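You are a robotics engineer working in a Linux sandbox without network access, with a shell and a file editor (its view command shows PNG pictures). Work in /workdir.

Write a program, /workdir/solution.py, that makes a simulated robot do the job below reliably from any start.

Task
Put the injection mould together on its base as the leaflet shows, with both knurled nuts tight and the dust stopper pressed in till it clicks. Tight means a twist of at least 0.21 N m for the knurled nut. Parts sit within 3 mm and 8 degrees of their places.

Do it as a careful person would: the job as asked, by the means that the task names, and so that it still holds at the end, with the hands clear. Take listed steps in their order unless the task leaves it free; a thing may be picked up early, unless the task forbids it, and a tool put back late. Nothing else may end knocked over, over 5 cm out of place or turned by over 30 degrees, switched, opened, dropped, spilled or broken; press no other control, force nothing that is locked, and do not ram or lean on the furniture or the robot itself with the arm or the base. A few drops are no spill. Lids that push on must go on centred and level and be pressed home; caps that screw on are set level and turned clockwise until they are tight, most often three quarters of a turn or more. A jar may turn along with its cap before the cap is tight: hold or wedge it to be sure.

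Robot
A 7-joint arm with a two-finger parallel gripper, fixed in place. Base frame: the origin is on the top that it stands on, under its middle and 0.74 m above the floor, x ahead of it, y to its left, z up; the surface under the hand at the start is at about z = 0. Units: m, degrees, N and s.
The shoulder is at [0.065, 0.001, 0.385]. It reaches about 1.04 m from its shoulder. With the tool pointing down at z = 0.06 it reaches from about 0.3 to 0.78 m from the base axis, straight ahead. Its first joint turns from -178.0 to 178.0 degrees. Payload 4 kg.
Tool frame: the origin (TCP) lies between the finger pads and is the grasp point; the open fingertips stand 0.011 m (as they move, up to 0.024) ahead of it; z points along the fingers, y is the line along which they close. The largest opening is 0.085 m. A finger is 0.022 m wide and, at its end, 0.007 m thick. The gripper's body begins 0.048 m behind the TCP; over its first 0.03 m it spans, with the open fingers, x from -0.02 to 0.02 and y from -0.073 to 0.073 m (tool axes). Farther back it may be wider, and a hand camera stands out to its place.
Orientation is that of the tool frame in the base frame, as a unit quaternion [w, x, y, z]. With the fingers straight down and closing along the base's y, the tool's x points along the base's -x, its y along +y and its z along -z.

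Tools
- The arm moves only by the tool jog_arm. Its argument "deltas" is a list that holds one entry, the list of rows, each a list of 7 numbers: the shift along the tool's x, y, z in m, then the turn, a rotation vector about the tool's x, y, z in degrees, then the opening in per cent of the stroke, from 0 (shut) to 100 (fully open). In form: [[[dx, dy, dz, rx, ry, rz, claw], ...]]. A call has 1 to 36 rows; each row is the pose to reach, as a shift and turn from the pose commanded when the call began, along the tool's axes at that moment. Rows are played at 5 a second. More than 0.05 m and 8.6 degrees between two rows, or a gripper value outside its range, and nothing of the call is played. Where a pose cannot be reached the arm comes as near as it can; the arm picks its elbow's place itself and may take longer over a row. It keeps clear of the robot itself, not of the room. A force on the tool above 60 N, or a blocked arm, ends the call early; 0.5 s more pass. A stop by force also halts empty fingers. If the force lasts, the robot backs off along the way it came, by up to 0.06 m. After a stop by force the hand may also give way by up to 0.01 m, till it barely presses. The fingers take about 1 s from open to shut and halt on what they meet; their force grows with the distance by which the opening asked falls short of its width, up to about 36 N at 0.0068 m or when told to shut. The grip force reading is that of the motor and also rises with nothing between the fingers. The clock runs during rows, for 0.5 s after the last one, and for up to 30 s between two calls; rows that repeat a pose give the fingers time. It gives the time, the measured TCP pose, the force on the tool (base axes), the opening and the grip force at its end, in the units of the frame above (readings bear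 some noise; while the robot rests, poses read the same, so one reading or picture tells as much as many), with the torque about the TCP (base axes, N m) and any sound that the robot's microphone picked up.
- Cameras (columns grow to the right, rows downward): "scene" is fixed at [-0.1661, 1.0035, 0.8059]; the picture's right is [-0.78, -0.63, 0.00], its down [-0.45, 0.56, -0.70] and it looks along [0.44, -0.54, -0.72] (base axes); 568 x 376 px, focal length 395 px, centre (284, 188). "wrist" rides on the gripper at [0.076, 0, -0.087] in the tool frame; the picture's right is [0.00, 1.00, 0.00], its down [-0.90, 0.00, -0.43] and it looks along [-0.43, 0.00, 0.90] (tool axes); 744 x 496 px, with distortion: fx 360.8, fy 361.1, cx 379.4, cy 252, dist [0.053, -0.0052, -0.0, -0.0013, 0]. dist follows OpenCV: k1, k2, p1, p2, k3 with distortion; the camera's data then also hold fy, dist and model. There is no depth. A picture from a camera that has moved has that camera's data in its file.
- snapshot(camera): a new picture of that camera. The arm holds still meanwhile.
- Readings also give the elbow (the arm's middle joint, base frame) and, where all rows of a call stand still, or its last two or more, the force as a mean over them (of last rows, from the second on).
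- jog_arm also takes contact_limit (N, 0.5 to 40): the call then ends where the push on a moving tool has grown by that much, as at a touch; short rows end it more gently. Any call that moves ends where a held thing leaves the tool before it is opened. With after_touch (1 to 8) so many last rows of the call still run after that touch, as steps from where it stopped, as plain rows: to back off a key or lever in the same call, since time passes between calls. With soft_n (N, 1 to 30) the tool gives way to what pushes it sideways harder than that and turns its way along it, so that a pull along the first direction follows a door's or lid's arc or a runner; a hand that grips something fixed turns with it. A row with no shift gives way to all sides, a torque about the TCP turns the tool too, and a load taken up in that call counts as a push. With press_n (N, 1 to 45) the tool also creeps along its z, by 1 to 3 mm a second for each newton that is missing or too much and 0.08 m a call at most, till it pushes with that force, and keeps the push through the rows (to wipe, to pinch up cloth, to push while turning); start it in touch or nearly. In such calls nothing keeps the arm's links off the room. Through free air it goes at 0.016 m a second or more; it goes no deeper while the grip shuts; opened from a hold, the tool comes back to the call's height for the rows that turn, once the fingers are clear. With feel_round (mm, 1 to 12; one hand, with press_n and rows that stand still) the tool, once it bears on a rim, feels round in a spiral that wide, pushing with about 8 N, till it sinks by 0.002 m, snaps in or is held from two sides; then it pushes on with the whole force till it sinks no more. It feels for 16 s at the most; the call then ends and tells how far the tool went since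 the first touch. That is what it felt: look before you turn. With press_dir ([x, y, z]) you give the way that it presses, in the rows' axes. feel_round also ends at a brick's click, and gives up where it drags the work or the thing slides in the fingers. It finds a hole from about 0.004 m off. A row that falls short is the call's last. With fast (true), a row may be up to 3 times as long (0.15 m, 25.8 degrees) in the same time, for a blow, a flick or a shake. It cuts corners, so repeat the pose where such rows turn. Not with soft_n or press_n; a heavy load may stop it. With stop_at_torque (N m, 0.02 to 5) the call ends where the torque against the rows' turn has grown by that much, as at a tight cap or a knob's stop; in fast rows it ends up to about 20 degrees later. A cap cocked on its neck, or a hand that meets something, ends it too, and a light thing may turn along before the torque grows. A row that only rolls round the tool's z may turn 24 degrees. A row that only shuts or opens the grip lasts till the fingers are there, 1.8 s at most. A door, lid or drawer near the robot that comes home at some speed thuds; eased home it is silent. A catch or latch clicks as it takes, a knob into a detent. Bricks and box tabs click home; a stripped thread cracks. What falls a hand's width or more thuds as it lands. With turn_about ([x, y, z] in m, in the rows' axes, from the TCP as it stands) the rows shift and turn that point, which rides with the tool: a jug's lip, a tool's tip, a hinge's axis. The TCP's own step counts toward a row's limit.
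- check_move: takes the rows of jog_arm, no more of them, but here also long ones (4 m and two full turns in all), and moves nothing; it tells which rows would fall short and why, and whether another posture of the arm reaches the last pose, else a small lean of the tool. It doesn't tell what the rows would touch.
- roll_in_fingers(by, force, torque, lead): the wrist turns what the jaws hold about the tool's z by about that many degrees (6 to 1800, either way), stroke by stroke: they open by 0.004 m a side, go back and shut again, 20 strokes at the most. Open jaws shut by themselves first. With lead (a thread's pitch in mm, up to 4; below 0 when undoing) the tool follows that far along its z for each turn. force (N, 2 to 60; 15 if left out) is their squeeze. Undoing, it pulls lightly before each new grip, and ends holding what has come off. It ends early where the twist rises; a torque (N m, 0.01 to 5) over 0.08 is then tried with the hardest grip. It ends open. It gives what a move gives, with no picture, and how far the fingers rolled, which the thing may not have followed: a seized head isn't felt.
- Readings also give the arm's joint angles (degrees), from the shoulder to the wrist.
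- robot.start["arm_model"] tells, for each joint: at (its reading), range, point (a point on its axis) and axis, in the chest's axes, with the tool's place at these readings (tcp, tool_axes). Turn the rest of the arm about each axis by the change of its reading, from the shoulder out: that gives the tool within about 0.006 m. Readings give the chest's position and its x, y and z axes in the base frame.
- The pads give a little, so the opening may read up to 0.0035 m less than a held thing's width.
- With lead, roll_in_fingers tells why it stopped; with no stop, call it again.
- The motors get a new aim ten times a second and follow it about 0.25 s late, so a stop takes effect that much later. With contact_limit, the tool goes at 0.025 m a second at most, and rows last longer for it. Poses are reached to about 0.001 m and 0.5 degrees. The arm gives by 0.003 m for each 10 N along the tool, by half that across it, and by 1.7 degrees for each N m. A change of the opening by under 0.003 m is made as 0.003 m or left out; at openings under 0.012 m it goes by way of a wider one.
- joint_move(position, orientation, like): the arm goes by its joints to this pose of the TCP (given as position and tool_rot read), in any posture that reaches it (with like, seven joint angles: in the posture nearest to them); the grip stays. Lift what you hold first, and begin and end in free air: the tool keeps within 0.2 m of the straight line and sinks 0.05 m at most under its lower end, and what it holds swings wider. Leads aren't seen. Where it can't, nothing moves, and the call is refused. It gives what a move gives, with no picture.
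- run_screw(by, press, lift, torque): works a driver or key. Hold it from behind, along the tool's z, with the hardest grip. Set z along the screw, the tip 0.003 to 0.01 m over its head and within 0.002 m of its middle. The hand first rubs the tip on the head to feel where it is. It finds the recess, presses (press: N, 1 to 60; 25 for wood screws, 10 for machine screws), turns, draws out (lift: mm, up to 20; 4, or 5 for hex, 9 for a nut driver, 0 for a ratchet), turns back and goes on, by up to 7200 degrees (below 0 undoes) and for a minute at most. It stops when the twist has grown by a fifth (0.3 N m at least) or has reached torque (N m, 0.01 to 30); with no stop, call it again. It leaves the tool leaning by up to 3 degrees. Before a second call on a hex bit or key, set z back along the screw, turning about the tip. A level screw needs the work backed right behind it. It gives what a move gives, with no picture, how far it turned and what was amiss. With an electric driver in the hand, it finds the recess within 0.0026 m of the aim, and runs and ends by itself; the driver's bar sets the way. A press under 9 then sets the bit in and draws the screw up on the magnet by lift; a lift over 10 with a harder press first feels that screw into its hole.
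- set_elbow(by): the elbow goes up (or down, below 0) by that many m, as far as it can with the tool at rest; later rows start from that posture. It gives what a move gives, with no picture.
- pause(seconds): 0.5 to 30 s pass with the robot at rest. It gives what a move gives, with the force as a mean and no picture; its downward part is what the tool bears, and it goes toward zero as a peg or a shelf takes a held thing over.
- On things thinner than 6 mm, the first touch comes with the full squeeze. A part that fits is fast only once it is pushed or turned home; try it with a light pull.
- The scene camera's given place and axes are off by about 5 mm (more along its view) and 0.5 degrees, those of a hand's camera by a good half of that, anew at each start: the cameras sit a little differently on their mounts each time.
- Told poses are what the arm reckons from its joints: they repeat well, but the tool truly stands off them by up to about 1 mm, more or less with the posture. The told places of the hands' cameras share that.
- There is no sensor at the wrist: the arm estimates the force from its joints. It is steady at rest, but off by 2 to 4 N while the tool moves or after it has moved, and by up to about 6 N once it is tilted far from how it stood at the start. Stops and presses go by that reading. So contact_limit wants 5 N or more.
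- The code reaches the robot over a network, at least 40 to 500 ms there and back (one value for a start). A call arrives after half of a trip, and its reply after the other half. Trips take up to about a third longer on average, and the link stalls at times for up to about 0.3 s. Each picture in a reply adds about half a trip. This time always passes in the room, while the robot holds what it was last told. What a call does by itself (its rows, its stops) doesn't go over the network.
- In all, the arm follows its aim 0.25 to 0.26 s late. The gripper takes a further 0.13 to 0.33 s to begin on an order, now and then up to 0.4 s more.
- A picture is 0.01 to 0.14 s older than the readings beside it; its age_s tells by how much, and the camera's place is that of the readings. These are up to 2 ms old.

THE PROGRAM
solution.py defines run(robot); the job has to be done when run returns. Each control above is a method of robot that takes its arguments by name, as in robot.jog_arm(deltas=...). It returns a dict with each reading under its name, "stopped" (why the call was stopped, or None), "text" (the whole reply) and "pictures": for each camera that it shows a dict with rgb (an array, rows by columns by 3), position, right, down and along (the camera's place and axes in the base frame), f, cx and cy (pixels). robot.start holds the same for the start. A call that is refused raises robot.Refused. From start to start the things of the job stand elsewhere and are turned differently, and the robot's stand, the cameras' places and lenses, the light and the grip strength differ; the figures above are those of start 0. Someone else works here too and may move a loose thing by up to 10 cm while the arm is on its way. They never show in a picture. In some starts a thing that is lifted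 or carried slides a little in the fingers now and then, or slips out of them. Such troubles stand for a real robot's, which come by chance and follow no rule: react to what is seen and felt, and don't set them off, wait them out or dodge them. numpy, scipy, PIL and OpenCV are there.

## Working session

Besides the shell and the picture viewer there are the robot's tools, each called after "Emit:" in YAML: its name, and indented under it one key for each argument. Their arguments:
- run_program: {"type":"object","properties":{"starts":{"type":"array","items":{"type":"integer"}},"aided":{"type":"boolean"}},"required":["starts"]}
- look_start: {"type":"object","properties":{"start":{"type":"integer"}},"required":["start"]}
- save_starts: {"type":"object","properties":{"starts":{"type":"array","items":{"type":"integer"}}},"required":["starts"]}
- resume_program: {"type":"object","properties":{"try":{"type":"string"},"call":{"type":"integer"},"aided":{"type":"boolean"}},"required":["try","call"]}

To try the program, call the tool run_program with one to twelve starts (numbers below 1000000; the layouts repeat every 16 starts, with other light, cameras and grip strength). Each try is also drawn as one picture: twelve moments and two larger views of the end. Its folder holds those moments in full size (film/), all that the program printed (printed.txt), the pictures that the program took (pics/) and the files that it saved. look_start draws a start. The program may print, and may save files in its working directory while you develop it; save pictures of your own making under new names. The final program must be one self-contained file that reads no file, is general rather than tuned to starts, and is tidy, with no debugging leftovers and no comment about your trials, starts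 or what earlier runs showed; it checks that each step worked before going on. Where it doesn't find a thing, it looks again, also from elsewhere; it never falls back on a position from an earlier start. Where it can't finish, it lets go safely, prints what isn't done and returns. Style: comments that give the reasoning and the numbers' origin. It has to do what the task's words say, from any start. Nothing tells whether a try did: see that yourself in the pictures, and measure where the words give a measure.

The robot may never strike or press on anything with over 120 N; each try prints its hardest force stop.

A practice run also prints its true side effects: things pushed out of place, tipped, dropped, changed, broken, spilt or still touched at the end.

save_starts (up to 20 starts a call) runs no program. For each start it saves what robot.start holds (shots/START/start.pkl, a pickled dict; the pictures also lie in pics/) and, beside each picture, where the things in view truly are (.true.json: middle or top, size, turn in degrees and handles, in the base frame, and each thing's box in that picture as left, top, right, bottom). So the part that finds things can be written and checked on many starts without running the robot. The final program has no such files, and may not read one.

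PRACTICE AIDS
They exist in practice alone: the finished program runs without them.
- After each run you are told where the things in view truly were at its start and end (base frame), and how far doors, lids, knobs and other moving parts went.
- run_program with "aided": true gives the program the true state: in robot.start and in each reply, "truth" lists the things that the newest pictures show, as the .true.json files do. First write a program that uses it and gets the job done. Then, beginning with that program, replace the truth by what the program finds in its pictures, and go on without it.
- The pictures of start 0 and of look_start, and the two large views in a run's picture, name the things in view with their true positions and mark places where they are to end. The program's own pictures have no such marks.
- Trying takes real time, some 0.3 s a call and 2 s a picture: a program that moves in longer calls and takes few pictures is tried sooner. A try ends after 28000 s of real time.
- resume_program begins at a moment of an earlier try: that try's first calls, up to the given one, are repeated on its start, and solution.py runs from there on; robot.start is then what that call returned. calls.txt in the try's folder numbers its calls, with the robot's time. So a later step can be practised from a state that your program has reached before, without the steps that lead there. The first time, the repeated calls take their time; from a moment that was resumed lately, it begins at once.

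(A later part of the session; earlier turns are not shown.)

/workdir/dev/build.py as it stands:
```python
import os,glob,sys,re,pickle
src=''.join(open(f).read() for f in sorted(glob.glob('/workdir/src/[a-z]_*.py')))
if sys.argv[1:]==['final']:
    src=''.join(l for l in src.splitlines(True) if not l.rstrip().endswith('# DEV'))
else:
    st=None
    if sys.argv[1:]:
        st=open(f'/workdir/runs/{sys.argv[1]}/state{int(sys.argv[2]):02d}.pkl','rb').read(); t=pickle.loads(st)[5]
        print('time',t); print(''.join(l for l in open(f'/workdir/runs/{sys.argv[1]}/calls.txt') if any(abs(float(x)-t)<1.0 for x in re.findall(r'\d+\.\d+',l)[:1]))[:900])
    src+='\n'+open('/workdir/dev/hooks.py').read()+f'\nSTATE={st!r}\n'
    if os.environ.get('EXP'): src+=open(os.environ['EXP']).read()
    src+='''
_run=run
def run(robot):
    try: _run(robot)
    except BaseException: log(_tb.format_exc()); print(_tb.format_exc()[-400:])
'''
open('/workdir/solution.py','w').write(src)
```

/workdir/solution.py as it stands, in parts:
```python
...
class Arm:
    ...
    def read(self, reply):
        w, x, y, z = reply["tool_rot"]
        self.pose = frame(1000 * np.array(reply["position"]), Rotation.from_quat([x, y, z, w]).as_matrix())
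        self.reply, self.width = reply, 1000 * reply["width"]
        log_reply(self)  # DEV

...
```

```bash
cd /workdir && cat src/g_arm.py src/h_plan.py
```

```text
# ---------------------------------------------------------------------------------------------
# The arm. Its sizes are those of robot.start["arm_model"].
# ---------------------------------------------------------------------------------------------
SHOULDER = np.array([60.0, 0.0, 385.0])
UPPER_ARM, FOREARM = 421.0, 315.0
HAND_LENGTH = 309.5     # from the wrist joint to the TCP
STROKE = 85.0
DOWN = turn(x=180)      # fingers down, camera toward +x
ROW_MM, ROW_DEGREES = 44.0, 7.5  # a little under what jog_arm takes
SIDE, ROLL, BEND, TWIST = 3, 4, 5, 6  # places in a stance


def forearm(distance, bearing, height):
    """The frame at the wrist whose z points back along the forearm, with the elbow up."""
    rise = height - SHOULDER[2]
    stretch = np.hypot(distance, rise)
    corner = np.arccos(np.clip((FOREARM ** 2 + stretch ** 2 - UPPER_ARM ** 2) / (2 * FOREARM * stretch), -1, 1))
    return (shift(*SHOULDER) @ turn(z=bearing) @ shift(distance, 0, rise)
            @ turn(y=np.degrees(corner - np.arctan2(rise, distance)) - 90))


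def stance(pose):
    """A tool pose in terms that suit the arm: the wrist's distance, bearing and height, a small
    sideways lean that is left to the elbow, and the angles of the wrist's three joints."""
    wrist = apply(pose, (0, 0, -HAND_LENGTH))
    x, y, _ = wrist - SHOULDER
    place = np.hypot(x, y), np.degrees(np.arctan2(y, x)), wrist[2]
    local = inv(forearm(*place)) @ pose @ DOWN
    side = np.clip(np.degrees(np.arctan2(-local[1, 2], abs(local[2, 2]))), -4, 4)
    local = turn(x=-side) @ local
    roll = wrap(np.degrees(np.arctan2(local[1, 2].round(6), local[0, 2])), 180) if abs(side) == 4 else 0.0
    local = turn(z=-roll) @ local
    bend = np.degrees(np.arctan2(local[0, 2], local[2, 2]))
    return np.array([*place, side, roll, bend, yaw_of(turn(y=-bend) @ local)])


def pose_of(stance):
    *place, side, roll, bend, twist = stance
    return forearm(*place) @ turn(x=side) @ turn(z=roll) @ turn(y=bend) @ turn(z=twist) @ DOWN @ shift(z=HAND_LENGTH)


def leaning(distance, bearing, height, lean):
    """The tool pose with the wrist so far out and the TCP so high, leaning away from the robot."""
    pose = shift(*SHOULDER) @ turn(z=bearing) @ shift(distance) @ turn(y=-lean) @ DOWN @ shift(z=HAND_LENGTH)
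    return shift(z=height - pose[2, 3]) @ pose


def reachable(pose):
    """The elbow's range lets the wrist be 243 to 735 mm from the shoulder; the wrist bends by 117
    and twists by 175 degrees either way. All are kept with a margin."""
    distance, bearing, height, _, _, bend, twist = stance(pose)
    return (distance > 255 and np.hypot(distance, height - SHOULDER[2]) < 728
            and abs(bearing) < 150 and abs(bend) < 112 and abs(twist) < 160)


def straight(start, end, step=ROW_MM):
    """Poses along the straight way from start (left out) to end."""
    spin = turn_of(inv(start) @ end)
    way = end[:3, 3] - start[:3, 3]
    count = int(max(norm(way) / step, norm(spin) / ROW_DEGREES)) + 1
    return [shift(*way * k / count) @ start @ turn(*spin * k / count) for k in range(1, count + 1)]


def sweep(start, end):
    """Poses from one stance (left out) to another: the way that the joints would take."""
    count = 1
    while True:
        poses = [pose_of(start + (end - start) * k / count) for k in range(count + 1)]
        steps = [inv(a) @ b for a, b in zip(poses, poses[1:])]
        excess = max(max(norm(s[:3, 3]) / ROW_MM, norm(turn_of(s)) / ROW_DEGREES) for s in steps)
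        if excess <= 1:
            return poses[1:]
        count = int(count * excess) + 1


class Arm:
    """Rows count from the pose last commanded, the aim, which no reply tells. The joints move in
    small steps, so the measured pose lies round the aim at random; a Kalman filter tracks it."""
    SCATTER = np.diag(np.square([0.35, 0.35, 0.5, 0.2, 0.2, 0.2]))  # mm and degrees, as measured

    def __init__(self, robot):
        self.robot, self.mount, self.opening = robot, Mount(), STROKE
        self.restart(robot.start)

    def read(self, reply):
        w, x, y, z = reply["tool_rot"]
        self.pose = frame(1000 * np.array(reply["position"]), Rotation.from_quat([x, y, z, w]).as_matrix())
        self.reply, self.width = reply, 1000 * reply["width"]
        log_reply(self)  # DEV

    def restart(self, reply):
        """After a call that chose its own end, only the measured pose tells where the aim is."""
        self.read(reply)
        self.aim, self.doubt = self.pose, 9 * self.SCATTER

    def track(self, aim, free):
        """Carries the doubt over to a new aim; in free air, the measured pose corrects it."""
        back = inv(aim) @ self.aim
        carry = np.kron(np.eye(2), back[:3, :3])
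        carry[:3, 3:] = np.radians(np.cross(back[:3, 3], back[:3, :3].T).T)
        self.aim, self.doubt = aim, carry @ self.doubt @ carry.T + self.SCATTER / 100
        if free:
            miss = inv(aim) @ self.pose
            gain = self.doubt @ np.linalg.inv(self.doubt + self.SCATTER)
            change = gain @ np.r_[miss[:3, 3], turn_of(miss)]
            self.aim, self.doubt = aim @ shift(*change[:3]) @ turn(*change[3:]), self.doubt - gain @ self.doubt
            log('      . miss', miss[:3, 3], turn_of(miss), 'change', change)  # DEV

    def stance_near(self, pose):
        """The wrist can reach a pose in two ways, half a turn apart; this is the one it is nearer to."""
        joints, one = np.array(self.reply["joint angles"][4:]), stance(pose)
        other = one * (1, 1, 1, 1, 1, -1, 1) + (0, 0, 0, 0, np.copysign(180, joints[0]), 0, 180)
        near = min(one, other, key=lambda way: abs(way[ROLL] - joints[0]) + 3 * abs(way[BEND] - joints[1]))
        wound = joints[0] + joints[2] - near[ROLL]
        near[TWIST] = wound + wrap(near[TWIST] - wound)
        return near

    def rows(self, poses):
        steps = [inv(self.aim) @ pose for pose in poses]
        return [[[*map(float, step[:3, 3] / 1000), *map(float, turn_of(step)), 100 * self.opening / STROKE]
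                 for step in steps]]

    def play(self, poses, **options):
        """Goes through the poses; false if it was stopped or fell short."""
        for first in range(0, len(poses), 22):  # 22 rows turn by less than half a turn
            part = poses[first:first + 22]
            self.read(self.robot.jog_arm(deltas=self.rows(part + part[-1:]), **options))
            miss = inv(self.pose) @ part[-1]
            if self.reply["stopped"] or norm(miss[:3, 3]) > 6 or norm(turn_of(miss)) > 2:
                self.restart(self.reply)
                return False
            self.track(part[-1], free=not options)
        return True

    def go(self, pose, step=ROW_MM, **options):
        return self.play(straight(self.aim, pose, step), **options)

    def press(self, force, poses=None, **options):
        """Presses straight down, however the tool leans."""
        down = (self.aim[:3, :3].T @ -UP).tolist()
        rows = self.rows(poses or [self.aim] * 10)
        self.restart(self.robot.jog_arm(deltas=rows, press_n=force, press_dir=down, **options))

    def roll(self, by, torque):
        """Turns a nut clockwise, following a pitch of 1 mm; tells why it stopped, if it did."""
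        self.restart(self.robot.roll_in_fingers(by=by, force=30, torque=torque, lead=1.0))
        self.opening = self.width
        return self.reply["stopped"] or ""

    def set_fingers(self, opening):
        self.opening = float(np.clip(opening, 0, STROKE))
        self.read(self.robot.jog_arm(deltas=self.rows([self.aim] * 3)))

    def raise_elbow(self):
        """The arm lets its elbow sink sideways over time, which eats up the wrist's range."""
        wrist = self.pose[:3, 3] - HAND_LENGTH * self.pose[:3, 2] - SHOULDER
        elbow = 1000 * np.array(self.reply["elbow"]) - SHOULDER
        if angle(np.cross(wrist, elbow), np.cross(wrist, UP)) > 20:
            self.restart(self.robot.set_elbow(by=0.3))

    @property
    def tangled(self):
        """Where the tool comes in line with the forearm, the wrist's first joint may swing half
        round; it is then close to its end, and so is the last joint."""
        return abs(self.reply["joint angles"][4]) > 120

    def untangle(self):
        """With the tool nearly in line with the forearm, those two joints turn back on the spot."""
        x, y, z, w = Rotation.from_matrix(self.aim[:3, :3]).as_quat().tolist()
        with contextlib.suppress(self.robot.Refused):
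            self.restart(self.robot.joint_move(position=(self.aim[:3, 3] / 1000).tolist(), orientation=[w, x, y, z],
                                               like=[float(stance(self.aim)[1]), 8, 0, 122, 0, 15, 0]))

    def look(self):
        data = self.robot.snapshot(camera="wrist")["pictures"]["wrist"]
        keep_picture(self, data)  # DEV
        return Picture(data, self.mount, self.pose, self.width)


# ---------------------------------------------------------------------------------------------
# Planning grips.
# ---------------------------------------------------------------------------------------------
# For each kind, best first: the height of the pinch on the part, how far the fingertips reach
# past it, the yaw of the tool on the part, and the width there. The tips stay 2 mm or more above
# the table or a shoulder, and the palm above the posts and pins.
PINCHES = {
    "spacer": [(46, 6, 0, 56), (46, 6, 90, 26), (26, 6, 0, 56), (26, 6, 90, 26)],
    "insert": [(16, 3, 0, 35), (16, 3, 90, 20.6), (7, 3, 0, 40), (7, 3, 90, 26)],
    "ejector": [(6, 3.5, 0, 56)], "retainer": [(5, 2.3, 0, 56)],
    "core": [(10, 7, 0, 56)], "cavity": [(9, 6, 0, 56)],
    "pin": [(67, 5, 0, 6), (38, 5, 0, 6), (22, 5, 0, 6)],
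    "spring": [(24, 6, 0, 16), (14, 4, 0, 16)], "nut": [(8, 5, 0, 29.4)],
    "bush": [(26, 5, 0, 26), (30, 3, 0, 26), (22, 3, 0, 26)], "ring": [(6, 3.5, 0, 52)],
    "stopper": [(14, 3.5, 0, 19.7), (17, 3, 0, 19.7), (11, 3, 0, 19.7)],
}
EITHER_WAY_UP = ("spacer", "spring", "nut")
STEEPEST = 53   # at a larger lean of the tool the wrist comes down on the table
HOVER = 70      # the camera's axis crosses the tool's about so far ahead of the TCP


@dataclasses.dataclass
class Plan:
    tool: np.ndarray    # the tool's pose in the part's frame
    width: float
    pick: np.ndarray    # the part's pose, turned within its symmetry to suit the grip
    opening: float
    cost: float


def hand_at(pose, opening):
    return Thing("hand", pose, hand_shape(round(opening), True))


def upright_over(spot, height, opening):
    """The tool pose with the fingertips so high over a spot, and the camera away from the robot."""
    x, y, _ = spot - SHOULDER
    return shift(*spot) @ turn(z=np.degrees(np.arctan2(y, x))) @ shift(z=height + fingertip(opening)) @ DOWN


def alike(kind, pose):
    """The poses in which the part would look and fit the same."""
    step = 180
    if kind in ROUND:
        across = np.cross(UP, pose[:3, 2])
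        if norm(across) < 0.15:
            step = 15
        else:  # its y is laid level, for the fingers to close along
            across /= norm(across)
            pose = frame(pose[:3, 3], np.c_[np.cross(across, pose[:3, 2]), across, pose[:3, 2]])
    poses = [pose @ turn(z=yaw) for yaw in range(0, 360, step)]
    if kind in EITHER_WAY_UP and pose[2, 2] < 0.5:
        poses += [other @ shift(z=SHAPES[kind].high[2]) @ turn(y=180) for other in poses]
    return poses


def grips(kind, *leans):
    """The ways to hold a part while it leans by these angles: (cost, tool pose in its frame, width)."""
    # Leaning pads come down on the table with a corner, so a lying part is taken near that corner.
    asides = np.linspace(-8.5, 8.5, 9) if max(leans) > 15 else (0, 2.5, -2.5, 6.5, -6.5)
    found = []
    for (rank, (height, depth, yaw, width)), tilt, shallower, aside in itertools.product(
            enumerate(PINCHES[kind]), np.arange(-180, 180, 7.5), (0, 2), asides):
        tool_leans = [abs(abs(tilt) - lean) for lean in leans]
        if max(tool_leans) <= STEEPEST:
            tool = (shift(z=height) @ turn(z=yaw) @ turn(y=tilt) @ DOWN
                    @ shift(aside, 0, depth - shallower - fingertip(width)))
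            cost = sum(tool_leans) / 16 + 1.5 * rank + shallower * (1 if depth > 3 else 2) + abs(aside) / 3
            found.append((cost, tool, width))
    return sorted(found, key=lambda grip: grip[0])


def stands(poses, tool, width, steepest, short=0.0):
    """Those of the part's poses in which the hand comes from above and stays clear of the table,
    each with the hand's pose.

    short: so far above its place the part may be let go, if the hand cannot follow further.
    """
    poses = np.reshape(poses, (-1, 4, 4))
    hands = shift(z=short) @ poses @ tool
    fine = (abs(hands[:, 2, 1]) < 0.75) & (-hands[:, 2, 2] > np.cos(np.radians(steepest + 0.5)))
    fine[fine] = (hand_shape(round(width), True).points @ hands[fine, 2, :3].T + hands[fine, 2, 3] > 1.2).all(0)
    return list(zip(poses[fine], hands[fine]))


def best_stand(stands, width, things, spares=(12, 6)):
    """Of these stands, that in which the hand best gets in and out: (cost, pose, opening)."""
    twists = [abs(stance(hand)[TWIST]) + abs(stance(hand)[ROLL]) / 2 for _, hand in stands]
    best = None
    for twist, (pose, hand) in sorted(zip(twists, stands), key=lambda choice: choice[0]):
        cost = max(twist - 60, 0) / 25 + twist / 200
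        if best and best[0] <= cost:
            break
        if not all(map(reachable, (hand, hand @ shift(z=-HOVER), shift(z=120) @ hand))):
            continue
        for spare in spares:
            if best and best[0] <= cost + (spares[0] - spare) / 4:
                break
            room = 8.0
            for back in (0, 8, 16, 30, 50, HOVER):
                room = gap(hand_at(hand @ shift(z=-back), width + spare), things, room)
                if room > 1.5 and back:
                    room = gap(hand_at(shift(z=back) @ hand, width), things, room)
                if room <= 1.5:
                    break
            total = cost + (spares[0] - spare) / 4 + (8 - room)
            if room > 1.5 and not (best and best[0] <= total):
                best = (total, pose, width + spare)
    return best


def plan_move(part, goals, things, steepest=STEEPEST, skew=0):
    """The best grip that takes the part from where it is to one of the goals, or None.

    skew: the fingers come so many degrees askew, and turn the part as they shut.
    """
    others = [thing for thing in things if thing is not part]
    picks, puts = alike(part.kind, part.pose), [pose for goal in goals for pose in alike(part.kind, goal)]
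    if skew:
        picks = [shift(*part.middle) @ turn(z=side * skew) @ shift(*-part.middle) @ pose for pose in picks for side in (1, -1)]
    model, best, first = Thing(part.kind, np.eye(4)), None, np.inf
    leans = [min(angle(pose[:3, 2], UP) for pose in poses) for poses in (picks, puts)]
    for cost, tool, width in grips(part.kind, *leans):
        if best and cost > min(best.cost, first + 3):
            break
        here, there = stands(picks, tool, width, STEEPEST), stands(puts, tool, width, steepest, 2.5)
        if not (here and there and gap(hand_at(tool, width + 1.5), [model], 1.0) > 0.1):
            continue
        # Askew, the part is wider between the pads.
        between = apply(inv(here[0][1]) @ part.pose, part.shape.points)
        askew = 2 * np.abs(between[np.abs(between[:, 0]) < 13, 1]).max(initial=width / 2) - width
        pick = best_stand(here, width, others, (askew + 9,) if skew else (12, 6))
        put = pick and best_stand(there, width, others)
        if put and not (best and best.cost <= cost + pick[0] + put[0]):
            best, first = Plan(tool, width, *pick[1:], cost + pick[0] + put[0]), min(first, cost)
    return best


def steepest_for(kind):
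    """A nut is turned about the tool's axis, so the tool must stand upright on it."""
    return 0 if kind == "nut" else STEEPEST


def plan_seating(part, seat, things):
    return plan_move(part, [seat.pose], things, steepest_for(part.kind))


def plan_hook(plate, things):
    """For a plate that lies across at the edge of the arm's reach: where the shut fingers hook
    the far side near one end, and where they draw it to. That turns the plate by some 40 degrees."""
    others = [thing for thing in things if thing is not plate]
    fixed = [thing for thing in others if thing.kind not in PINCHES]
    pose = max(alike(plate.kind, plate.pose), key=lambda pose: pose[:2, 1] @ (plate.middle - SHOULDER)[:2])
    choices = []
    for end, lean, behind in itertools.product((1, -1), range(0, 51, 5), range(14, 50, 3)):
        tool = (pose @ shift(end * (plate.shape.high[0] - 18), plate.shape.high[1] + behind)
                @ turn(z=90) @ turn(y=-lean) @ DOWN)
        tool = shift(z=3 - hand_at(tool, 0).lowest) @ tool
        drawn = shift(*(-(behind + 45) * pose[:3, 1])) @ tool
        if reachable(tool) and reachable(shift(z=HOVER) @ tool) and gap(hand_at(tool, 0), things) > 5:
            turned = Thing(plate.kind, pose @ shift(y=-22) @ turn(z=-end * 40))
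            if min(gap(turned, fixed), gap(hand_at(drawn, 0), fixed)) > 5:
                choices.append((lean / 5 + behind / 3 - min(gap(turned, others), gap(hand_at(drawn, 0), others)), tool, drawn))
    return min(choices, key=lambda choice: choice[0])[1:] if choices else None
```

```bash
cd /workdir && cat src/i_bench.py
```

```text
# ---------------------------------------------------------------------------------------------
# What is known about the table.
# ---------------------------------------------------------------------------------------------
class Trouble(Exception):
    """A move did not work out; the step can be tried again."""


class Bench:
    def __init__(self):
        self.things = [Thing("stand", np.eye(4))]
        self.mould = []      # the base and the parts that are home on it
        self.pictures = []   # those of the survey; they tell where the table top is
        self.last_seen = {}  # for each kind, where one went missing

    def known(self, kind):
        return [thing for thing in self.things if thing.kind == kind]

    def loose(self, kind):
        return [thing for thing in self.known(kind) if thing not in self.mould]

    def but(self, *left_out):
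        return [thing for thing in self.things if thing not in left_out]

    def forget(self, thing):
        self.things.remove(thing)
        self.last_seen[thing.kind] = thing.middle

    def set_leaflet(self, scene):
        if leaflet := find_leaflet(scene):
            self.things = self.but(*self.known("leaflet"), *self.known("prop"))
            self.things += [leaflet, Thing("prop", leaflet.pose @ inv(RESTS["leaflet"][0]))]

    def take_stock(self, scene, pictures):
        """Finds everything in the survey. The large coloured things come first, since seeing
        them from several places tells how the cameras truly sit."""
        self.pictures, mount = pictures, pictures[0].mount
        mount.learn_table(pictures)
        fixed = list(self.things)
        for picture in pictures:
            scan(picture, [picture], self.things, 0.46, ("blue", "red", "wood"))
            picture.guesses.clear()
        marks = [thing for thing in self.things if thing.kind in ("cavity", "ejector", "rack")]
        self.things = fixed + marks
        if marks:
            fit(marks, pictures, ON_TABLE, fixed, (8, 6, 4, 3, 2, 1.5), mount=mount)
            fit(marks, [scene], [0.01] * 6, fixed, (6, 5, 4, 3, 2, 1.5), mount=scene.mount)
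            self.set_leaflet(scene)
        self.take_in(pictures, (0.62, 0.5, 0.42, 0.3))

    def take_in(self, pictures, merits, seat=None):
        """Adds what the pictures show of new things, the clearest first."""
        for least in merits:
            for picture in pictures:
                scan(picture, pictures, self.things, least)
            if least == merits[0]:
                self.try_holes(pictures, seat)

    def try_holes(self, pictures, seat):
        """Looks for missing parts where they stand off the table: the pins in their rack, which
        may lie either way round, and the part that is due on its way down to its seat."""
        guesses = [Thing("pin", rack.pose @ shift(side * x, 0, 10))
                   for rack in self.known("rack") for side in (1, -1) for x in RACK_HOLES]
        if seat:
            guesses += [Thing(seat.kind, shift(z=lift) @ seat.pose) for lift in np.arange(0, 125 - seat.pose[2, 3], 3)]
        guesses = [thing for thing in guesses
                   if lacking(thing.kind, self.things) and judge(thing, pictures, self.things, IN_HOLE) > 0.42]
        for thing in sorted(guesses, key=lambda thing: -thing.merit):
            if lacking(thing.kind, self.things) and gap(thing, self.known(thing.kind)) > 0:
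                self.things.append(thing)
                log('   hole', desc(thing))  # DEV

    def calibrate(self, close):
        """Close views from all sides fix the base, and the camera's seat on the hand."""
        marks = [thing for thing in self.things if thing.kind in ("base", "ring", *PLATES) and all(
            view_of(thing, picture, self.things) < 0.6 or has_colour(thing, picture, self.things) > 0.5
            for picture in close)]
        quality = fit(marks, close + self.pictures, (3, 3, 0.3, 0.03, 0.03, 3), self.things, (4, 3, 2, 2, 1.5), mount=close[0].mount)
        log('calibrated', np.round(quality, 2))  # DEV
        self.pictures += close

    def refit(self, thing, picture):
        """Fits a loose thing anew; false if the picture shows that it is no longer there."""
        if view_of(thing, picture, self.things) < (0.35 if thing.kind == "pin" else 0.65):
            return True
        if thing.lean > 5 or thing.lowest > 2:
            play = (1.5, 1.5, 0.2, 0.5, 0.5, 0.5) if thing.kind == "pin" and thing.lean < 5 else (3, 3, 0.7, 3, 3, 6)
        else:
            play = (3, 3, 0.2, 0.2, 0.2, 3)
        before = thing.middle  # DEV
        judge(thing, [picture], self.things, play, (6, 4, 3, 2, 1.5))
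        if thing.kind == "pin" and thing.lean > 80:  # its head is told from its tip only from near
            other = Thing("pin", shift(*thing.middle) @ turn(z=180) @ shift(*-thing.middle) @ thing.pose)
            if judge(other, [picture], self.but(thing), play, (6, 4, 3, 2, 1.5)) > thing.merit + 0.03:
                thing.pose, thing.merit = other.pose, other.merit
            log('   ends', round(thing.merit, 2), round(other.merit, 2))  # DEV
        log('   refit', desc(thing), 'moved', thing.middle - before)  # DEV
        return thing.merit > (0.35 if thing.kind == "pin" and thing.lean < 5 else 0.27)

    def update(self, pictures, held=None, merits=(0.4,), seat=None):
        """Brings what is known up to date with new pictures: things may have been moved."""
        for picture in pictures:
            for thing in self.but(*self.mould, held):
                off = picture.eye - thing.middle
                # A grazing view from afar places a thing badly.
                if thing.kind in COLOUR_OF and norm(off[:2]) < 2 * off[2] + 100 and not self.refit(thing, picture):
                    log('   gone', desc(thing))  # DEV
                    self.forget(thing)
        self.take_in(pictures, merits, seat)

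    def mould_shift(self, picture):
        """How the mould seems moved in this picture. The error of the arm and of the camera's
        place is the same for the held part, so it drops out between the two."""
        whole = joined(self.mould)
        before = whole.pose
        quality = fit([whole], [picture], (0.7, 0.7, 0.3, 0.1, 0.1, 0.3), self.but(*self.mould), (3, 2, 1.5, 1.5))[0]
        log('   mould', round(quality, 2), (inv(before) @ whole.pose)[:3, 3], turn_of(inv(before) @ whole.pose))  # DEV
        return whole.pose @ inv(before)

    def free_spots(self, part):
        """Bare places on the table, within easy reach, nearest to the part first."""
        room = part.shape.radius + 40
        ring = circle(2 * room - 40, 0)[::3, :3]
        spots = []
        for reach, bearing in itertools.product(range(360, 660, 30), range(-100, 101, 5)):
            spot = apply(turn(z=bearing), (reach, 0, 0)) + SHOULDER * (1, 1, 0)
            if (all(other.shape.distance(apply(inv(other.pose), [spot + 10 * UP]))[0] > room for other in self.but(part))
                    and any(picture.shows_table(spot + ring) for picture in self.pictures)):
                spots.append(spot)
        return sorted(spots, key=lambda spot: norm(spot - part.middle))

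    def stages(self, part, seat):
        """Sets of poses on the table from which the part is easier to take to its seat, if given."""
        spots = self.free_spots(part)[:3]
        for spot in spots:
            goals = [shift(*spot) @ turn(z=yaw) for yaw in ([0] if part.kind in ROUND else range(0, 180, 30))]
            yield [goal for goal in goals if not seat or plan_seating(Thing(part.kind, goal), seat, self.but(part))]
        # What is upside down or hemmed in is first laid on its side, so that it can be stood up there.
        for spot, rest in itertools.product(spots, RESTS[part.kind]):
            if part.lean > 15 and abs(rest[2, 2]) < 0.1:
                goals = [shift(*spot) @ turn(z=yaw) @ rest for yaw in range(0, 360, 30)]
                upright = [shift(*spot) @ turn(z=yaw) for yaw in ([0] if part.kind in ROUND else range(0, 180, 30))]
                yield [goal for goal in goals if not seat or plan_move(Thing(part.kind, goal), upright, self.but(part))]

    def plan(self, seat, hand):
        """The part to take next, and how: straight to the seat if that can be done, else to a
        better place on the table; failing that, a neighbour that is in the way goes first."""
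        parts = sorted(self.loose(seat.kind), key=lambda part: (part.merit < 0.45, norm(part.middle - hand)))
        # A part that has fallen onto the mould must be off it before another goes on.
        parts = [part for part in parts if gap(part, self.mould) < 3 and part.middle[2] > 25] or parts
        for part in parts:
            if plan := plan_seating(part, seat, self.things):
                return part, plan
        neighbours = [thing for thing in self.but(*self.mould, *parts) if thing.kind in PINCHES
                      and seat.kind not in PLATES and thing.lowest < 2 and gap(thing, parts, 50) < 50]
        for part in parts + sorted(neighbours, key=lambda thing: gap(thing, parts, 50)):
            for goals in filter(None, self.stages(part, part in parts and seat)):
                # Fingers that come askew do for a part that is only shifted, not turned over.
                shifted = abs(part.lean - angle(goals[0][:3, 2], UP)) < 30
                turns = part.kind in ("spacer", "insert") or part.lean > 15
                plans = {skew: plan_move(part, goals, self.things, skew=skew)
                         for skew in ((0, 15, 30, 45) if shifted and turns else (0,))}
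                if skews := [skew for skew in plans if plans[skew]]:
                    return part, plans[min(skews, key=lambda skew: plans[skew].cost + (skew / 10) ** 1.5 + 3 * bool(skew))]
        return parts[0], None
```

```bash
cd /workdir && sed -n 1,260p src/j_job.py
```

```text
# ---------------------------------------------------------------------------------------------
# The job.
# ---------------------------------------------------------------------------------------------
# The leaflet's steps: each part with its seat in the base's frame.
STEPS = ([("spacer", (x, 0, 20)) for x in POSTS] + [("ejector", (0, 0, 20))]
         + [("pin", (x, y, 26)) for x, y in PINS] + [("retainer", (0, 0, 32))]
         + [("spring", (x, 0, 42)) for x in GUIDES] + [("core", (0, 0, 72))]
         + [("insert", (x, 0, 82)) for x in POCKETS] + [("cavity", (0, 0, 92))]
         + [("nut", (x, 0, 110)) for x in POSTS]
         + [("bush", (0, 0, 92)), ("ring", (0, 0, 110)), ("stopper", (0, 0, 118))])
HOME = 2.7  # a part is home within so much of its seat; the task allows 3
# A nut slips 3 mm over its stud and meets the thread 7 mm above its seat; the stopper meets its
# catch 2 mm above its own. Up to these heights they are in, but still loose.
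ENTERED = {"nut": 8.7, "stopper": 4.5}


class Job:
    def __init__(self, robot):
        self.robot, self.arm, self.bench = robot, Arm(robot), Bench()
        self.held, self.grip = None, None  # the part in the fingers, and its pose in the tool's frame
        self.span = 0.0                    # the opening at which it is held
        self.spreads = itertools.cycle((1.0, 1.25, 1.6))  # each new survey looks from other places

    # ----- moving about -----

    def room(self, pose):
        """The free space round the hand and what it holds, with the tool at this pose. A strip
        40 mm high over the table is kept free for what has not been seen."""
        movers = [hand_at(pose, self.arm.width)]
        if self.held:
            movers.append(Thing(self.held.kind, pose @ self.grip))
        return min(min(gap(mover, self.bench.but(self.held), 15), mover.lowest - 40) for mover in movers)

    def cross(self, goal):
        """Up as far as is needed to clear everything, across, and down to the goal."""
        arm = self.arm
        arm.raise_elbow()
        step = inv(arm.aim) @ goal
        if norm(step[:3, 3]) < 12 and norm(turn_of(step)) < 10 and not arm.tangled:
            poses = straight(arm.aim, goal)
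        else:
            for height in np.arange(min(arm.aim[2, 3], goal[2, 3]), 480, 15):
                up, over = (shift(z=max(height - pose[2, 3], 0)) @ pose for pose in (arm.aim, goal))
                across = sweep(arm.stance_near(up), stance(over))
                if all(self.room(pose) > 12 for pose in [up, *across]):
                    break
            poses = (straight(arm.aim, up) * int(height > arm.aim[2, 3]) + across
                     + straight(over, goal) * int(height > goal[2, 3]))
        poses = SLIP(self, poses)  # DEV
        arrived = arm.play(poses)
        self.check_hold()
        arm.raise_elbow()
        return arrived

    def travel(self, goal):
        if self.cross(goal) and not self.arm.tangled:
            return
        log('   untangle', self.arm.reply["joint angles"], self.arm.reply["stopped"], stance(goal))  # DEV
        self.cross(leaning(300, np.clip(stance(self.arm.aim)[1], -70, 70), 350, 35))
        if self.arm.tangled:
            self.arm.untangle()
            log('   joint move', self.arm.reply["joint angles"])  # DEV
            self.check_hold()
        if not self.cross(goal):
            raise Trouble("the arm did not get there")

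    def move(self, pose, step=ROW_MM, **options):
        arrived = self.arm.go(pose, step, **options)
        self.check_hold()
        return arrived

    def carry(self, pose, step=ROW_MM, **options):
        """Moves the held part straight to a pose."""
        return self.move(pose @ inv(self.grip), step, **options)

    def rise(self, by):
        if self.arm.pose[2, 3] < 280:
            self.move(shift(z=by) @ self.arm.pose, 10)

    def check_hold(self):
        if not self.held:
            return
        self.held.pose = self.arm.pose @ self.grip
        if self.arm.reply["stopped"]:
            self.arm.set_fingers(0)
        if self.arm.width < self.span - 3:
            part, self.held = self.held, None
            self.bench.forget(part)
            raise Trouble(f"the {part.kind} slipped from the fingers")

    # ----- looking -----

    def look_from(self, view):
        self.travel(view)
        return self.arm.look()

    def survey(self):
        """Two arcs of views over the part of the table that the scene camera faces."""
        scene = Picture(self.robot.start["pictures"]["scene"])
        x, y, _ = scene.on_level(scene.centre)[0] - SHOULDER
        bearing, spread = np.degrees(np.arctan2(y, x)), next(self.spreads)
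        way = -1 if stance(self.arm.aim)[1] > bearing else 1
        return [leaning(reach, np.clip(bearing + way * spread * off, -100, 100), height, lean)
                for reach, height, lean, offs in ((280, 310, 10, (-70, -35, 0, 35, 70)),
                                                  (385, 340, 35, (56, 28, 0, -28, -56))) for off in offs]

    def views_of(self, spot):
        """Tool poses that look at a spot from three sides."""
        bearing = np.degrees(np.arctan2(spot[1], spot[0] - SHOULDER[0]))
        for twist in (0, 110, -110):
            for swing in (0, -15, 15, -30, 30, -45):
                view = shift(*spot) @ turn(z=bearing) @ turn(y=swing) @ turn(z=twist) @ DOWN @ shift(z=-190)
                if reachable(view) and self.room(view) > 12:
                    yield view
                    break

    def take_stock(self):
        bench, scene = self.bench, Picture(self.robot.start["pictures"]["scene"])
        bench.set_leaflet(scene)
        bench.take_stock(scene, [self.look_from(view) for view in self.survey()])
        for _ in range(2):
            if not bench.known("base"):
                bench.take_in([self.look_from(view) for view in self.survey()], (0.5, 0.3))
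        if not bench.known("base"):
            raise Trouble("the mould's base is not in sight")
        log_things(bench.things)  # DEV
        base = max(bench.known("base"), key=lambda thing: thing.merit)
        bench.mould = [base]
        views = [base.pose @ turn(z=yaw) @ shift(-20, 0, 190) @ DOWN for yaw in (0, 90, 180, 270)]
        views = sorted(filter(reachable, views), key=lambda view: stance(view)[TWIST])
        bench.calibrate([self.look_from(view) for view in views])

    def search(self, seat):
        """Looks for a part where it went missing, and then all over the table."""
        bench, kind, pictures = self.bench, seat.kind, []
        self.arm.set_fingers(STROKE)
        spots = [bench.last_seen.pop(kind)] if kind in bench.last_seen else []
        for spot in spots + [rack.middle for rack in bench.known("rack") if kind == "pin"]:
            if lacking(kind, bench.things):
                pictures = [self.look_from(view) for view in self.views_of(spot * (1, 1, 0.4))]
                SEARCHED(self, seat, spot)  # DEV
                bench.update(pictures, None, (0.5, 0.4, 0.33), seat)
        if lacking(kind, bench.things):
            pictures += [self.look_from(view) for view in self.survey()]
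            bench.take_in(pictures, (0.5, 0.4, 0.3), seat)
        log('   searched', [desc(thing) for thing in bench.loose(kind)])  # DEV
        if not bench.loose(kind):
            raise Trouble(f"there is no {kind} in sight")

    def fit_held(self, picture):
        """Finds the part in the fingers. Between the flat pads it can only slide and swivel."""
        tool, others = self.arm.pose, self.bench.but(self.held)

        def fitted(grip, play):
            part = Thing(self.held.kind, tool @ grip)
            return fit([part], [picture], play, others, axes=tool[:3, :3])[0], inv(tool) @ part.pose

        before, tip = self.grip, fingertip(self.span)
        quality, self.grip = fitted(before, (1.5, 0.5, 0.4, 0.3, 1.5, 0.5))
        if quality < 0.65:  # it may have slid too far for the fit to follow
            log('   held poor', round(quality, 2))  # DEV
            pinch, best = shift(z=tip - 5), quality + 0.03
            for x, z, swivel in itertools.product(range(-15, 16, 3), range(-3, 22, 3), range(-30, 31, 10)):
                found, grip = fitted(shift(x, 0, z) @ pinch @ turn(y=swivel) @ inv(pinch) @ before, (3, 0.5, 3, 0.3, 5, 0.5))
                slide, points = inv(pinch) @ grip @ inv(before) @ pinch, apply(grip, self.held.shape.points)
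                # Stray edges fit some pose or other, so a long slide needs better evidence.
                score = found - 0.01 * norm(slide[:3, 3]) - 0.003 * norm(turn_of(slide))
                if found > 0.55 and score > best and ((abs(points[:, 0]) < 11) & (points[:, 2] < tip - 2)).any():
                    best, quality, self.grip = score, found, grip
        self.held.pose, self.held.merit = tool @ self.grip, quality
        log('   held', round(quality, 2), self.grip[:3, 3], 'moved', self.grip[:3, 3] - before[:3, 3], turn_of(self.grip @ inv(before)))  # DEV
        show(picture, [self.held], self.bench.things)  # DEV

    # ----- taking a part -----

    def approach(self, seat):
        """Goes over the next part, and plans anew till a close look has changed nothing."""
        self.arm.set_fingers(STROKE)
        for looks in range(6):
            if not self.bench.loose(seat.kind):
                break
            part, plan = self.bench.plan(seat, self.arm.pose[:3, 3])
            hover = plan.pick @ plan.tool @ shift(z=-HOVER) if plan else next(self.views_of(part.middle), None)
            log(' plan', desc(part), plan and (stance(plan.pick @ plan.tool), plan.width, plan.opening))  # DEV
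            if hover is None or (looks and norm(hover[:3, 3] - self.arm.pose[:3, 3]) < 25):
                return part, plan
            picture = self.look_from(hover)
            self.bench.update([picture])
            show(picture, [part], self.bench.things)  # DEV
        raise Trouble(f"the {seat.kind} is not where it seemed to be")

    def hook(self, plate):
        """Turns a plate till the fingers can get across it."""
        poses = plate.kind in PLATES and plan_hook(plate, self.bench.things)
        if not poses:
            self.bench.forget(plate)
            raise Trouble(f"there is no way to take hold of the {plate.kind}")
        behind, drawn = poses
        self.travel(shift(z=HOVER) @ behind)
        self.arm.set_fingers(0)
        if self.move(behind, 4, contact_limit=10):
            self.move(drawn, 4, contact_limit=18)
            self.move(shift(*(behind - drawn)[:3, 3] / 10) @ self.arm.pose)
        log('   hooked', self.arm.pose[:3, 3] - drawn[:3, 3])  # DEV
        self.rise(HOVER)
        self.bench.forget(plate)

    def pick(self, part, plan):
        arm = self.arm
        target = plan.pick @ plan.tool
        hover = target @ shift(z=-HOVER)

        def back_off(reason):
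            arm.set_fingers(plan.opening)
            arm.go(hover)
            self.bench.forget(part)
            raise Trouble(reason)

        self.travel(hover)
        arm.set_fingers(plan.opening)
        if not (arm.go(target @ shift(z=-6), 5, contact_limit=10) and arm.go(target, 2, contact_limit=10)):
            back_off(f"something is in the way to the {part.kind}")
        # A last look: it may have been moved meanwhile.
        picture, before = arm.look(), part.pose
        if not self.bench.refit(part, picture):
            back_off(f"the {part.kind} is no longer there")
        log('   last look', round(view_of(part, picture, self.bench.things), 2), 0, round(part.merit, 2))  # DEV
        arm.set_fingers(0)
        log('   grasp', round(arm.width, 1), 'tilt', round(angle(target[:3, 2], -UP)))  # DEV
        if not plan.width - 4.5 < arm.width < max(plan.width + 2.5, plan.opening - 10):
            back_off(f"the fingers missed the {part.kind}")
        self.held, self.span, self.grip = part, arm.width, inv(arm.pose) @ part.pose
        if arm.width < plan.width + 1.5:  # the fingers have centred the part and turned it square with them
            slide = inv(arm.pose) @ part.pose @ inv(before) @ plan.pick @ plan.tool
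            self.grip = shift(slide[0, 3], 0, slide[2, 3]) @ inv(plan.tool)
        self.move(shift(z=20) @ arm.aim, 5)
        self.move(shift(z=30) @ arm.aim)
        self.fit_held(arm.look())

    # ----- putting it down -----

    def stand(self, goals, steepest):
        """Of the goals, that to which the held part is best brought, and the opening to let go."""
        poses = [pose for goal in goals for pose in alike(self.held.kind, goal)]
        best = best_stand(stands(poses, inv(self.grip), self.span, steepest, 2.5), self.span, self.bench.but(self.held))
        return best and best[1:]

    def height_over(self, goal):
        return (self.arm.pose @ self.grip)[2, 3] - goal[2, 3]

    def release(self, opening):
        arm = self.arm
        arm.go(arm.pose)  # takes the load off, so that the hand does not jump as it lets go
        self.held.pose, self.held = arm.pose @ self.grip, None
        arm.set_fingers(opening)
        arm.go(arm.aim @ shift(z=-20), 7)
        arm.go(arm.aim @ shift(z=20 - HOVER))
        arm.set_fingers(STROKE)
```

```bash
cd /workdir && sed -n 261,500p src/j_job.py
```

```text
    def set_down(self, seat=None):
        """Stands or lays the held part on a bare place on the table."""
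        part, bench = self.held, self.bench
        for goals in itertools.chain(bench.stages(part, seat), bench.stages(part, None)):
            if stand := self.stand(goals, STEEPEST + 5):
                break
        else:
            return self.let_lie()
        goal, opening = stand
        picture = self.look_from(shift(z=30) @ goal @ inv(self.grip))
        self.fit_held(picture)
        bench.update([picture], part)
        if gap(Thing(part.kind, goal), bench.but(part)) < 15:
            raise Trouble(f"the place for the {part.kind} is taken")
        if not self.stand([goal], STEEPEST + 10):  # it has slid meanwhile
            return self.let_lie()
        self.carry(shift(z=12) @ goal, 5, contact_limit=10)
        self.carry(shift(z=-6) @ goal, 2, contact_limit=7)
        log('   set down', round(self.height_over(goal), 1), desc(part))  # DEV
        sure = part.merit > 0.4 and abs(self.height_over(goal)) < 4
        self.release(opening)
        part.pose = shift(z=-part.lowest) @ part.pose
        if not sure:
            bench.forget(part)

    def let_lie(self):
        """Lowers the held part onto a bare place just as it hangs, to be looked for afresh."""
        part, arm = self.held, self.arm
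        spots = self.bench.free_spots(part)
        if spots:
            self.travel(upright_over(spots[0], 90, self.span))
        arm.go(shift(z=2 - hand_at(arm.pose, self.span).lowest) @ arm.pose, 3, contact_limit=7)
        log('   let lie', arm.pose[:3, 3])  # DEV
        self.release(self.span + 12)
        self.bench.forget(part)

    def lower(self, goal, reach):
        """Lowers the held part onto its seat, to within reach of it; false if it sticks."""
        part = self.held
        # It hovers as low as it can with room to shift sideways.
        lift = next((lift + 3 for lift in range(120, 12, -3)
                     if gap(Thing(part.kind, shift(z=lift) @ goal), self.bench.mould) < 7), 15)
        self.travel(shift(z=lift + 15) @ goal @ inv(self.grip))
        for height in (lift, lift - 3):
            picture = self.arm.look()
            self.fit_held(picture)
            if part.merit < 0.4 or not self.stand([goal], steepest_for(part.kind) + 10):
                return False
            seat = self.bench.mould_shift(picture) @ goal
            show(picture, [joined(self.bench.mould)], [part])  # DEV
            self.carry(shift(z=height) @ seat, 5)
        SLIP(self, None)  # DEV
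        for depth in (3, 15):  # the second only if it has met nothing yet
            self.carry(shift(z=-depth) @ seat, 2.5, contact_limit=10)
            if self.height_over(goal) > -2:
                break
        log('   down', (self.arm.pose @ self.grip)[:3, 3] - seat[:3, 3], bool(self.arm.reply["stopped"]))  # DEV
        # The holes leave 0.4 mm of play, about what the camera can tell: a rim is left by feel.
        before = np.inf
        while reach < self.height_over(goal) < before - 1.5 and norm((part.pose - seat)[:2, 3]) < 5:
            before = self.height_over(goal)
            self.arm.press(12, feel_round=3)
            self.check_hold()
            log('   felt', (self.arm.pose @ self.grip)[:3, 3] - seat[:3, 3], str(self.arm.reply["stopped"])[18:70])  # DEV
        if before < np.inf:  # it may have given way in the fingers instead of sinking in
            self.fit_held(self.arm.look())
        if (-14 < self.height_over(goal) < max(reach, 4.5) and norm((part.pose - seat)[:2, 3]) < 5
                and angle(part.pose[:3, 2], seat[:3, 2]) < 10):
            return True
        self.move(shift(z=lift + 5 - self.height_over(goal)) @ self.arm.pose, 4)
        return False

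    def start_nut(self, goal):
        """Turns the nut clockwise under a light push, and tries by a pull if the thread has taken."""
        arm = self.arm
        axis = shift(*self.held.middle)
        turned = np.clip(arm.reply["joint angles"][6] + 130, 30, 120)  # well short of the joint's end
        arm.press(8, [axis @ turn(z=-part) @ inv(axis) @ arm.aim for part in np.linspace(0, turned, 20)])
        self.check_hold()
        before = self.height_over(goal)
        self.move(shift(z=9) @ arm.pose, 1, contact_limit=6)
        log('   started', round(before, 1), round(self.height_over(goal), 1))  # DEV
        return self.height_over(goal) < before + 3

    def fit_in(self, seat):
        """Brings the held part onto its seat; false if that does not work out with this grip."""
        part = self.held
        for _ in range(3):
            stand = self.stand([seat.pose], steepest_for(part.kind) + 6)
            if not stand or part.merit < 0.4:  # no way in, or no telling how it sits in the fingers
                break
            goal, opening = stand
            if self.lower(goal, ENTERED.get(part.kind, HOME)) and (part.kind != "nut" or self.start_nut(goal)):
                self.release(opening)
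                self.inspect(part, seat)
                return True
        return False

    def inspect(self, part, seat):
        """Believes a part to be on its seat only if a picture shows it there."""
        self.bench.forget(part)
        picture = self.arm.look()
        moved = self.bench.mould_shift(picture)
        part.pose = moved @ shift(z=max(part.pose[2, 3] - seat.pose[2, 3], 0)) @ seat.pose
        if judge(part, [picture], self.bench.things, IN_HOLE) > 0.35:
            self.bench.things.append(part)
            del self.bench.last_seen[part.kind]
        show(picture, [part], self.bench.things)  # DEV
        part.pose = inv(moved) @ part.pose
        log('   seated', round(part.merit, 2), round(view_of(part, picture, self.bench.things), 2), (inv(seat.pose) @ part.pose)[:3, 3])  # DEV

    # ----- making it fast -----

    def tighten(self, nut, seat):
        """Runs a nut down its M6 thread, and twists it well over the 0.21 N m that are asked."""
        arm = self.arm
        lowest = upright_over(seat.pose[:3, 3], 5, 30)
        tool = shift(z=nut.pose[2, 3] - seat.pose[2, 3]) @ lowest
        self.travel(shift(z=40) @ tool)
        arm.set_fingers(42)
        if not arm.go(tool, 4, contact_limit=10):
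            raise Trouble("something is in the way to the nut")
        for _ in range(6):  # a call makes two to three turns, and seven are needed
            if arm.pose[2, 3] < lowest[2, 3]:  # the tool follows the thread even if the nut lags
                arm.go(shift(z=lowest[2, 3] + 1 - arm.pose[2, 3]) @ arm.pose)
            stop = arm.roll(1800, 0.25)
            log('   rolled', round(arm.pose[2, 3] - lowest[2, 3], 1), arm.reply["text"].split('fingers rolled')[1].replace('\n', ' '))  # DEV
            if stop:
                break
        if "twist" in stop:
            # A margin for the reading's error. Weak fingers slip here, which does no harm.
            arm.roll(30, 0.35)
            log('   rolled', round(arm.pose[2, 3] - lowest[2, 3], 1), arm.reply["text"].split('fingers rolled')[1].replace('\n', ' '))  # DEV
            nut.pose = seat.pose
        arm.go(shift(z=HOVER) @ arm.aim, 10)
        return "twist" in stop

    def press_home(self, stopper, seat):
        """Presses the stopper with the shut fingertips, with the 45 N that a push fit takes at most."""
        arm = self.arm
        tool = upright_over(seat.pose[:3, 3], stopper.shape.high[2], 0)
        self.travel(shift(z=40) @ tool)
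        arm.set_fingers(0)
        arm.go(shift(z=10) @ tool, 10)
        arm.go(shift(z=-2) @ tool, 2, contact_limit=8)
        clicked = bool(arm.reply.get("heard"))
        arm.press(45, [arm.aim] * 20)
        clicked |= bool(arm.reply.get("heard"))
        log('   pressed', clicked, round(arm.pose[2, 3] - tool[2, 3], 1), arm.reply["ft_force"])  # DEV
        arm.go(shift(z=HOVER + 15) @ arm.pose, 5)
        stopper.pose = seat.pose
        return clicked

    # ----- the steps -----

    def on_seat(self, seat, reach):
        for part in self.bench.loose(seat.kind):
            off = part.middle - seat.middle
            if norm(off[:2]) < 2.5 and abs(off[2]) < reach and abs(wrap(part.lean, 180)) < 5:
                return part
        return None

    def advance(self, seat, fast):
        """Does the next thing that the step needs; tells whether the part is now made fast."""
        bench, kind = self.bench, seat.kind
        if self.held:
            if self.held.kind != kind or not self.fit_in(seat):
                self.set_down(self.held.kind == kind and seat)
        elif part := self.on_seat(seat, ENTERED.get(kind, 0) + 1):
            fast = self.tighten(part, seat) if kind == "nut" else self.press_home(part, seat)
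            self.arm.set_fingers(STROKE)
            self.inspect(part, seat)
        elif not bench.loose(kind) or (kind in bench.last_seen and lacking(kind, bench.things)):
            self.search(seat)
        else:
            part, plan = self.approach(seat)
            if plan:
                self.pick(part, plan)
            else:
                self.hook(part)
        return fast

    def do_step(self, seat):
        fast, troubles = seat.kind not in ENTERED, 0
        for _ in range(30):
            if not self.held and fast and (part := self.on_seat(seat, HOME)):
                part.pose = seat.pose
                self.bench.mould.append(part)
                return
            try:
                fast = self.advance(seat, fast)
            except (Trouble, self.robot.Refused) as trouble:
                print(f"Trying again: {trouble}.")
                log('!! trouble', trouble, self.arm.pose[:3, 3], self.arm.reply["time"])  # DEV
                troubles += 1
                if troubles > 6:
                    break
                self.arm.go(shift(z=60 * (self.arm.pose[2, 3] < 250)) @ self.arm.pose, 10)
        raise Trouble(f"the {seat.kind} could not be put in")

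    def run(self):
        if not self.bench.mould:
            self.take_stock()
        for kind, place in STEPS[len(self.bench.mould) - 1:]:
            save_state(self)  # DEV
            log('=====', kind, place)  # DEV
            self.do_step(Thing(kind, self.bench.mould[0].pose @ shift(*place)))

    def stand_back(self):
        """Puts down what may still be held, and takes the hand clear."""
        for put_down in (self.set_down, self.let_lie):
            if self.held:
                with contextlib.suppress(Trouble):
                    put_down()
        self.rise(80)


def run(robot):
    job = Job(robot)
    load_state(job)  # DEV
    try:
        job.run()
        print("The mould is together, both nuts are tight and the stopper has clicked in.")
    except (Trouble, robot.Refused) as trouble:
        left = [kind for kind, _ in STEPS[max(len(job.bench.mould) - 1, 0):]]
        print(f"Stopped: {trouble}. Not done: {', '.join(left)}.")
    job.stand_back()
```

```bash
cd /workdir && python dev/build.py && python -c "import ast;ast.parse(open('solution.py').read())"
```

```text
(no output)
```

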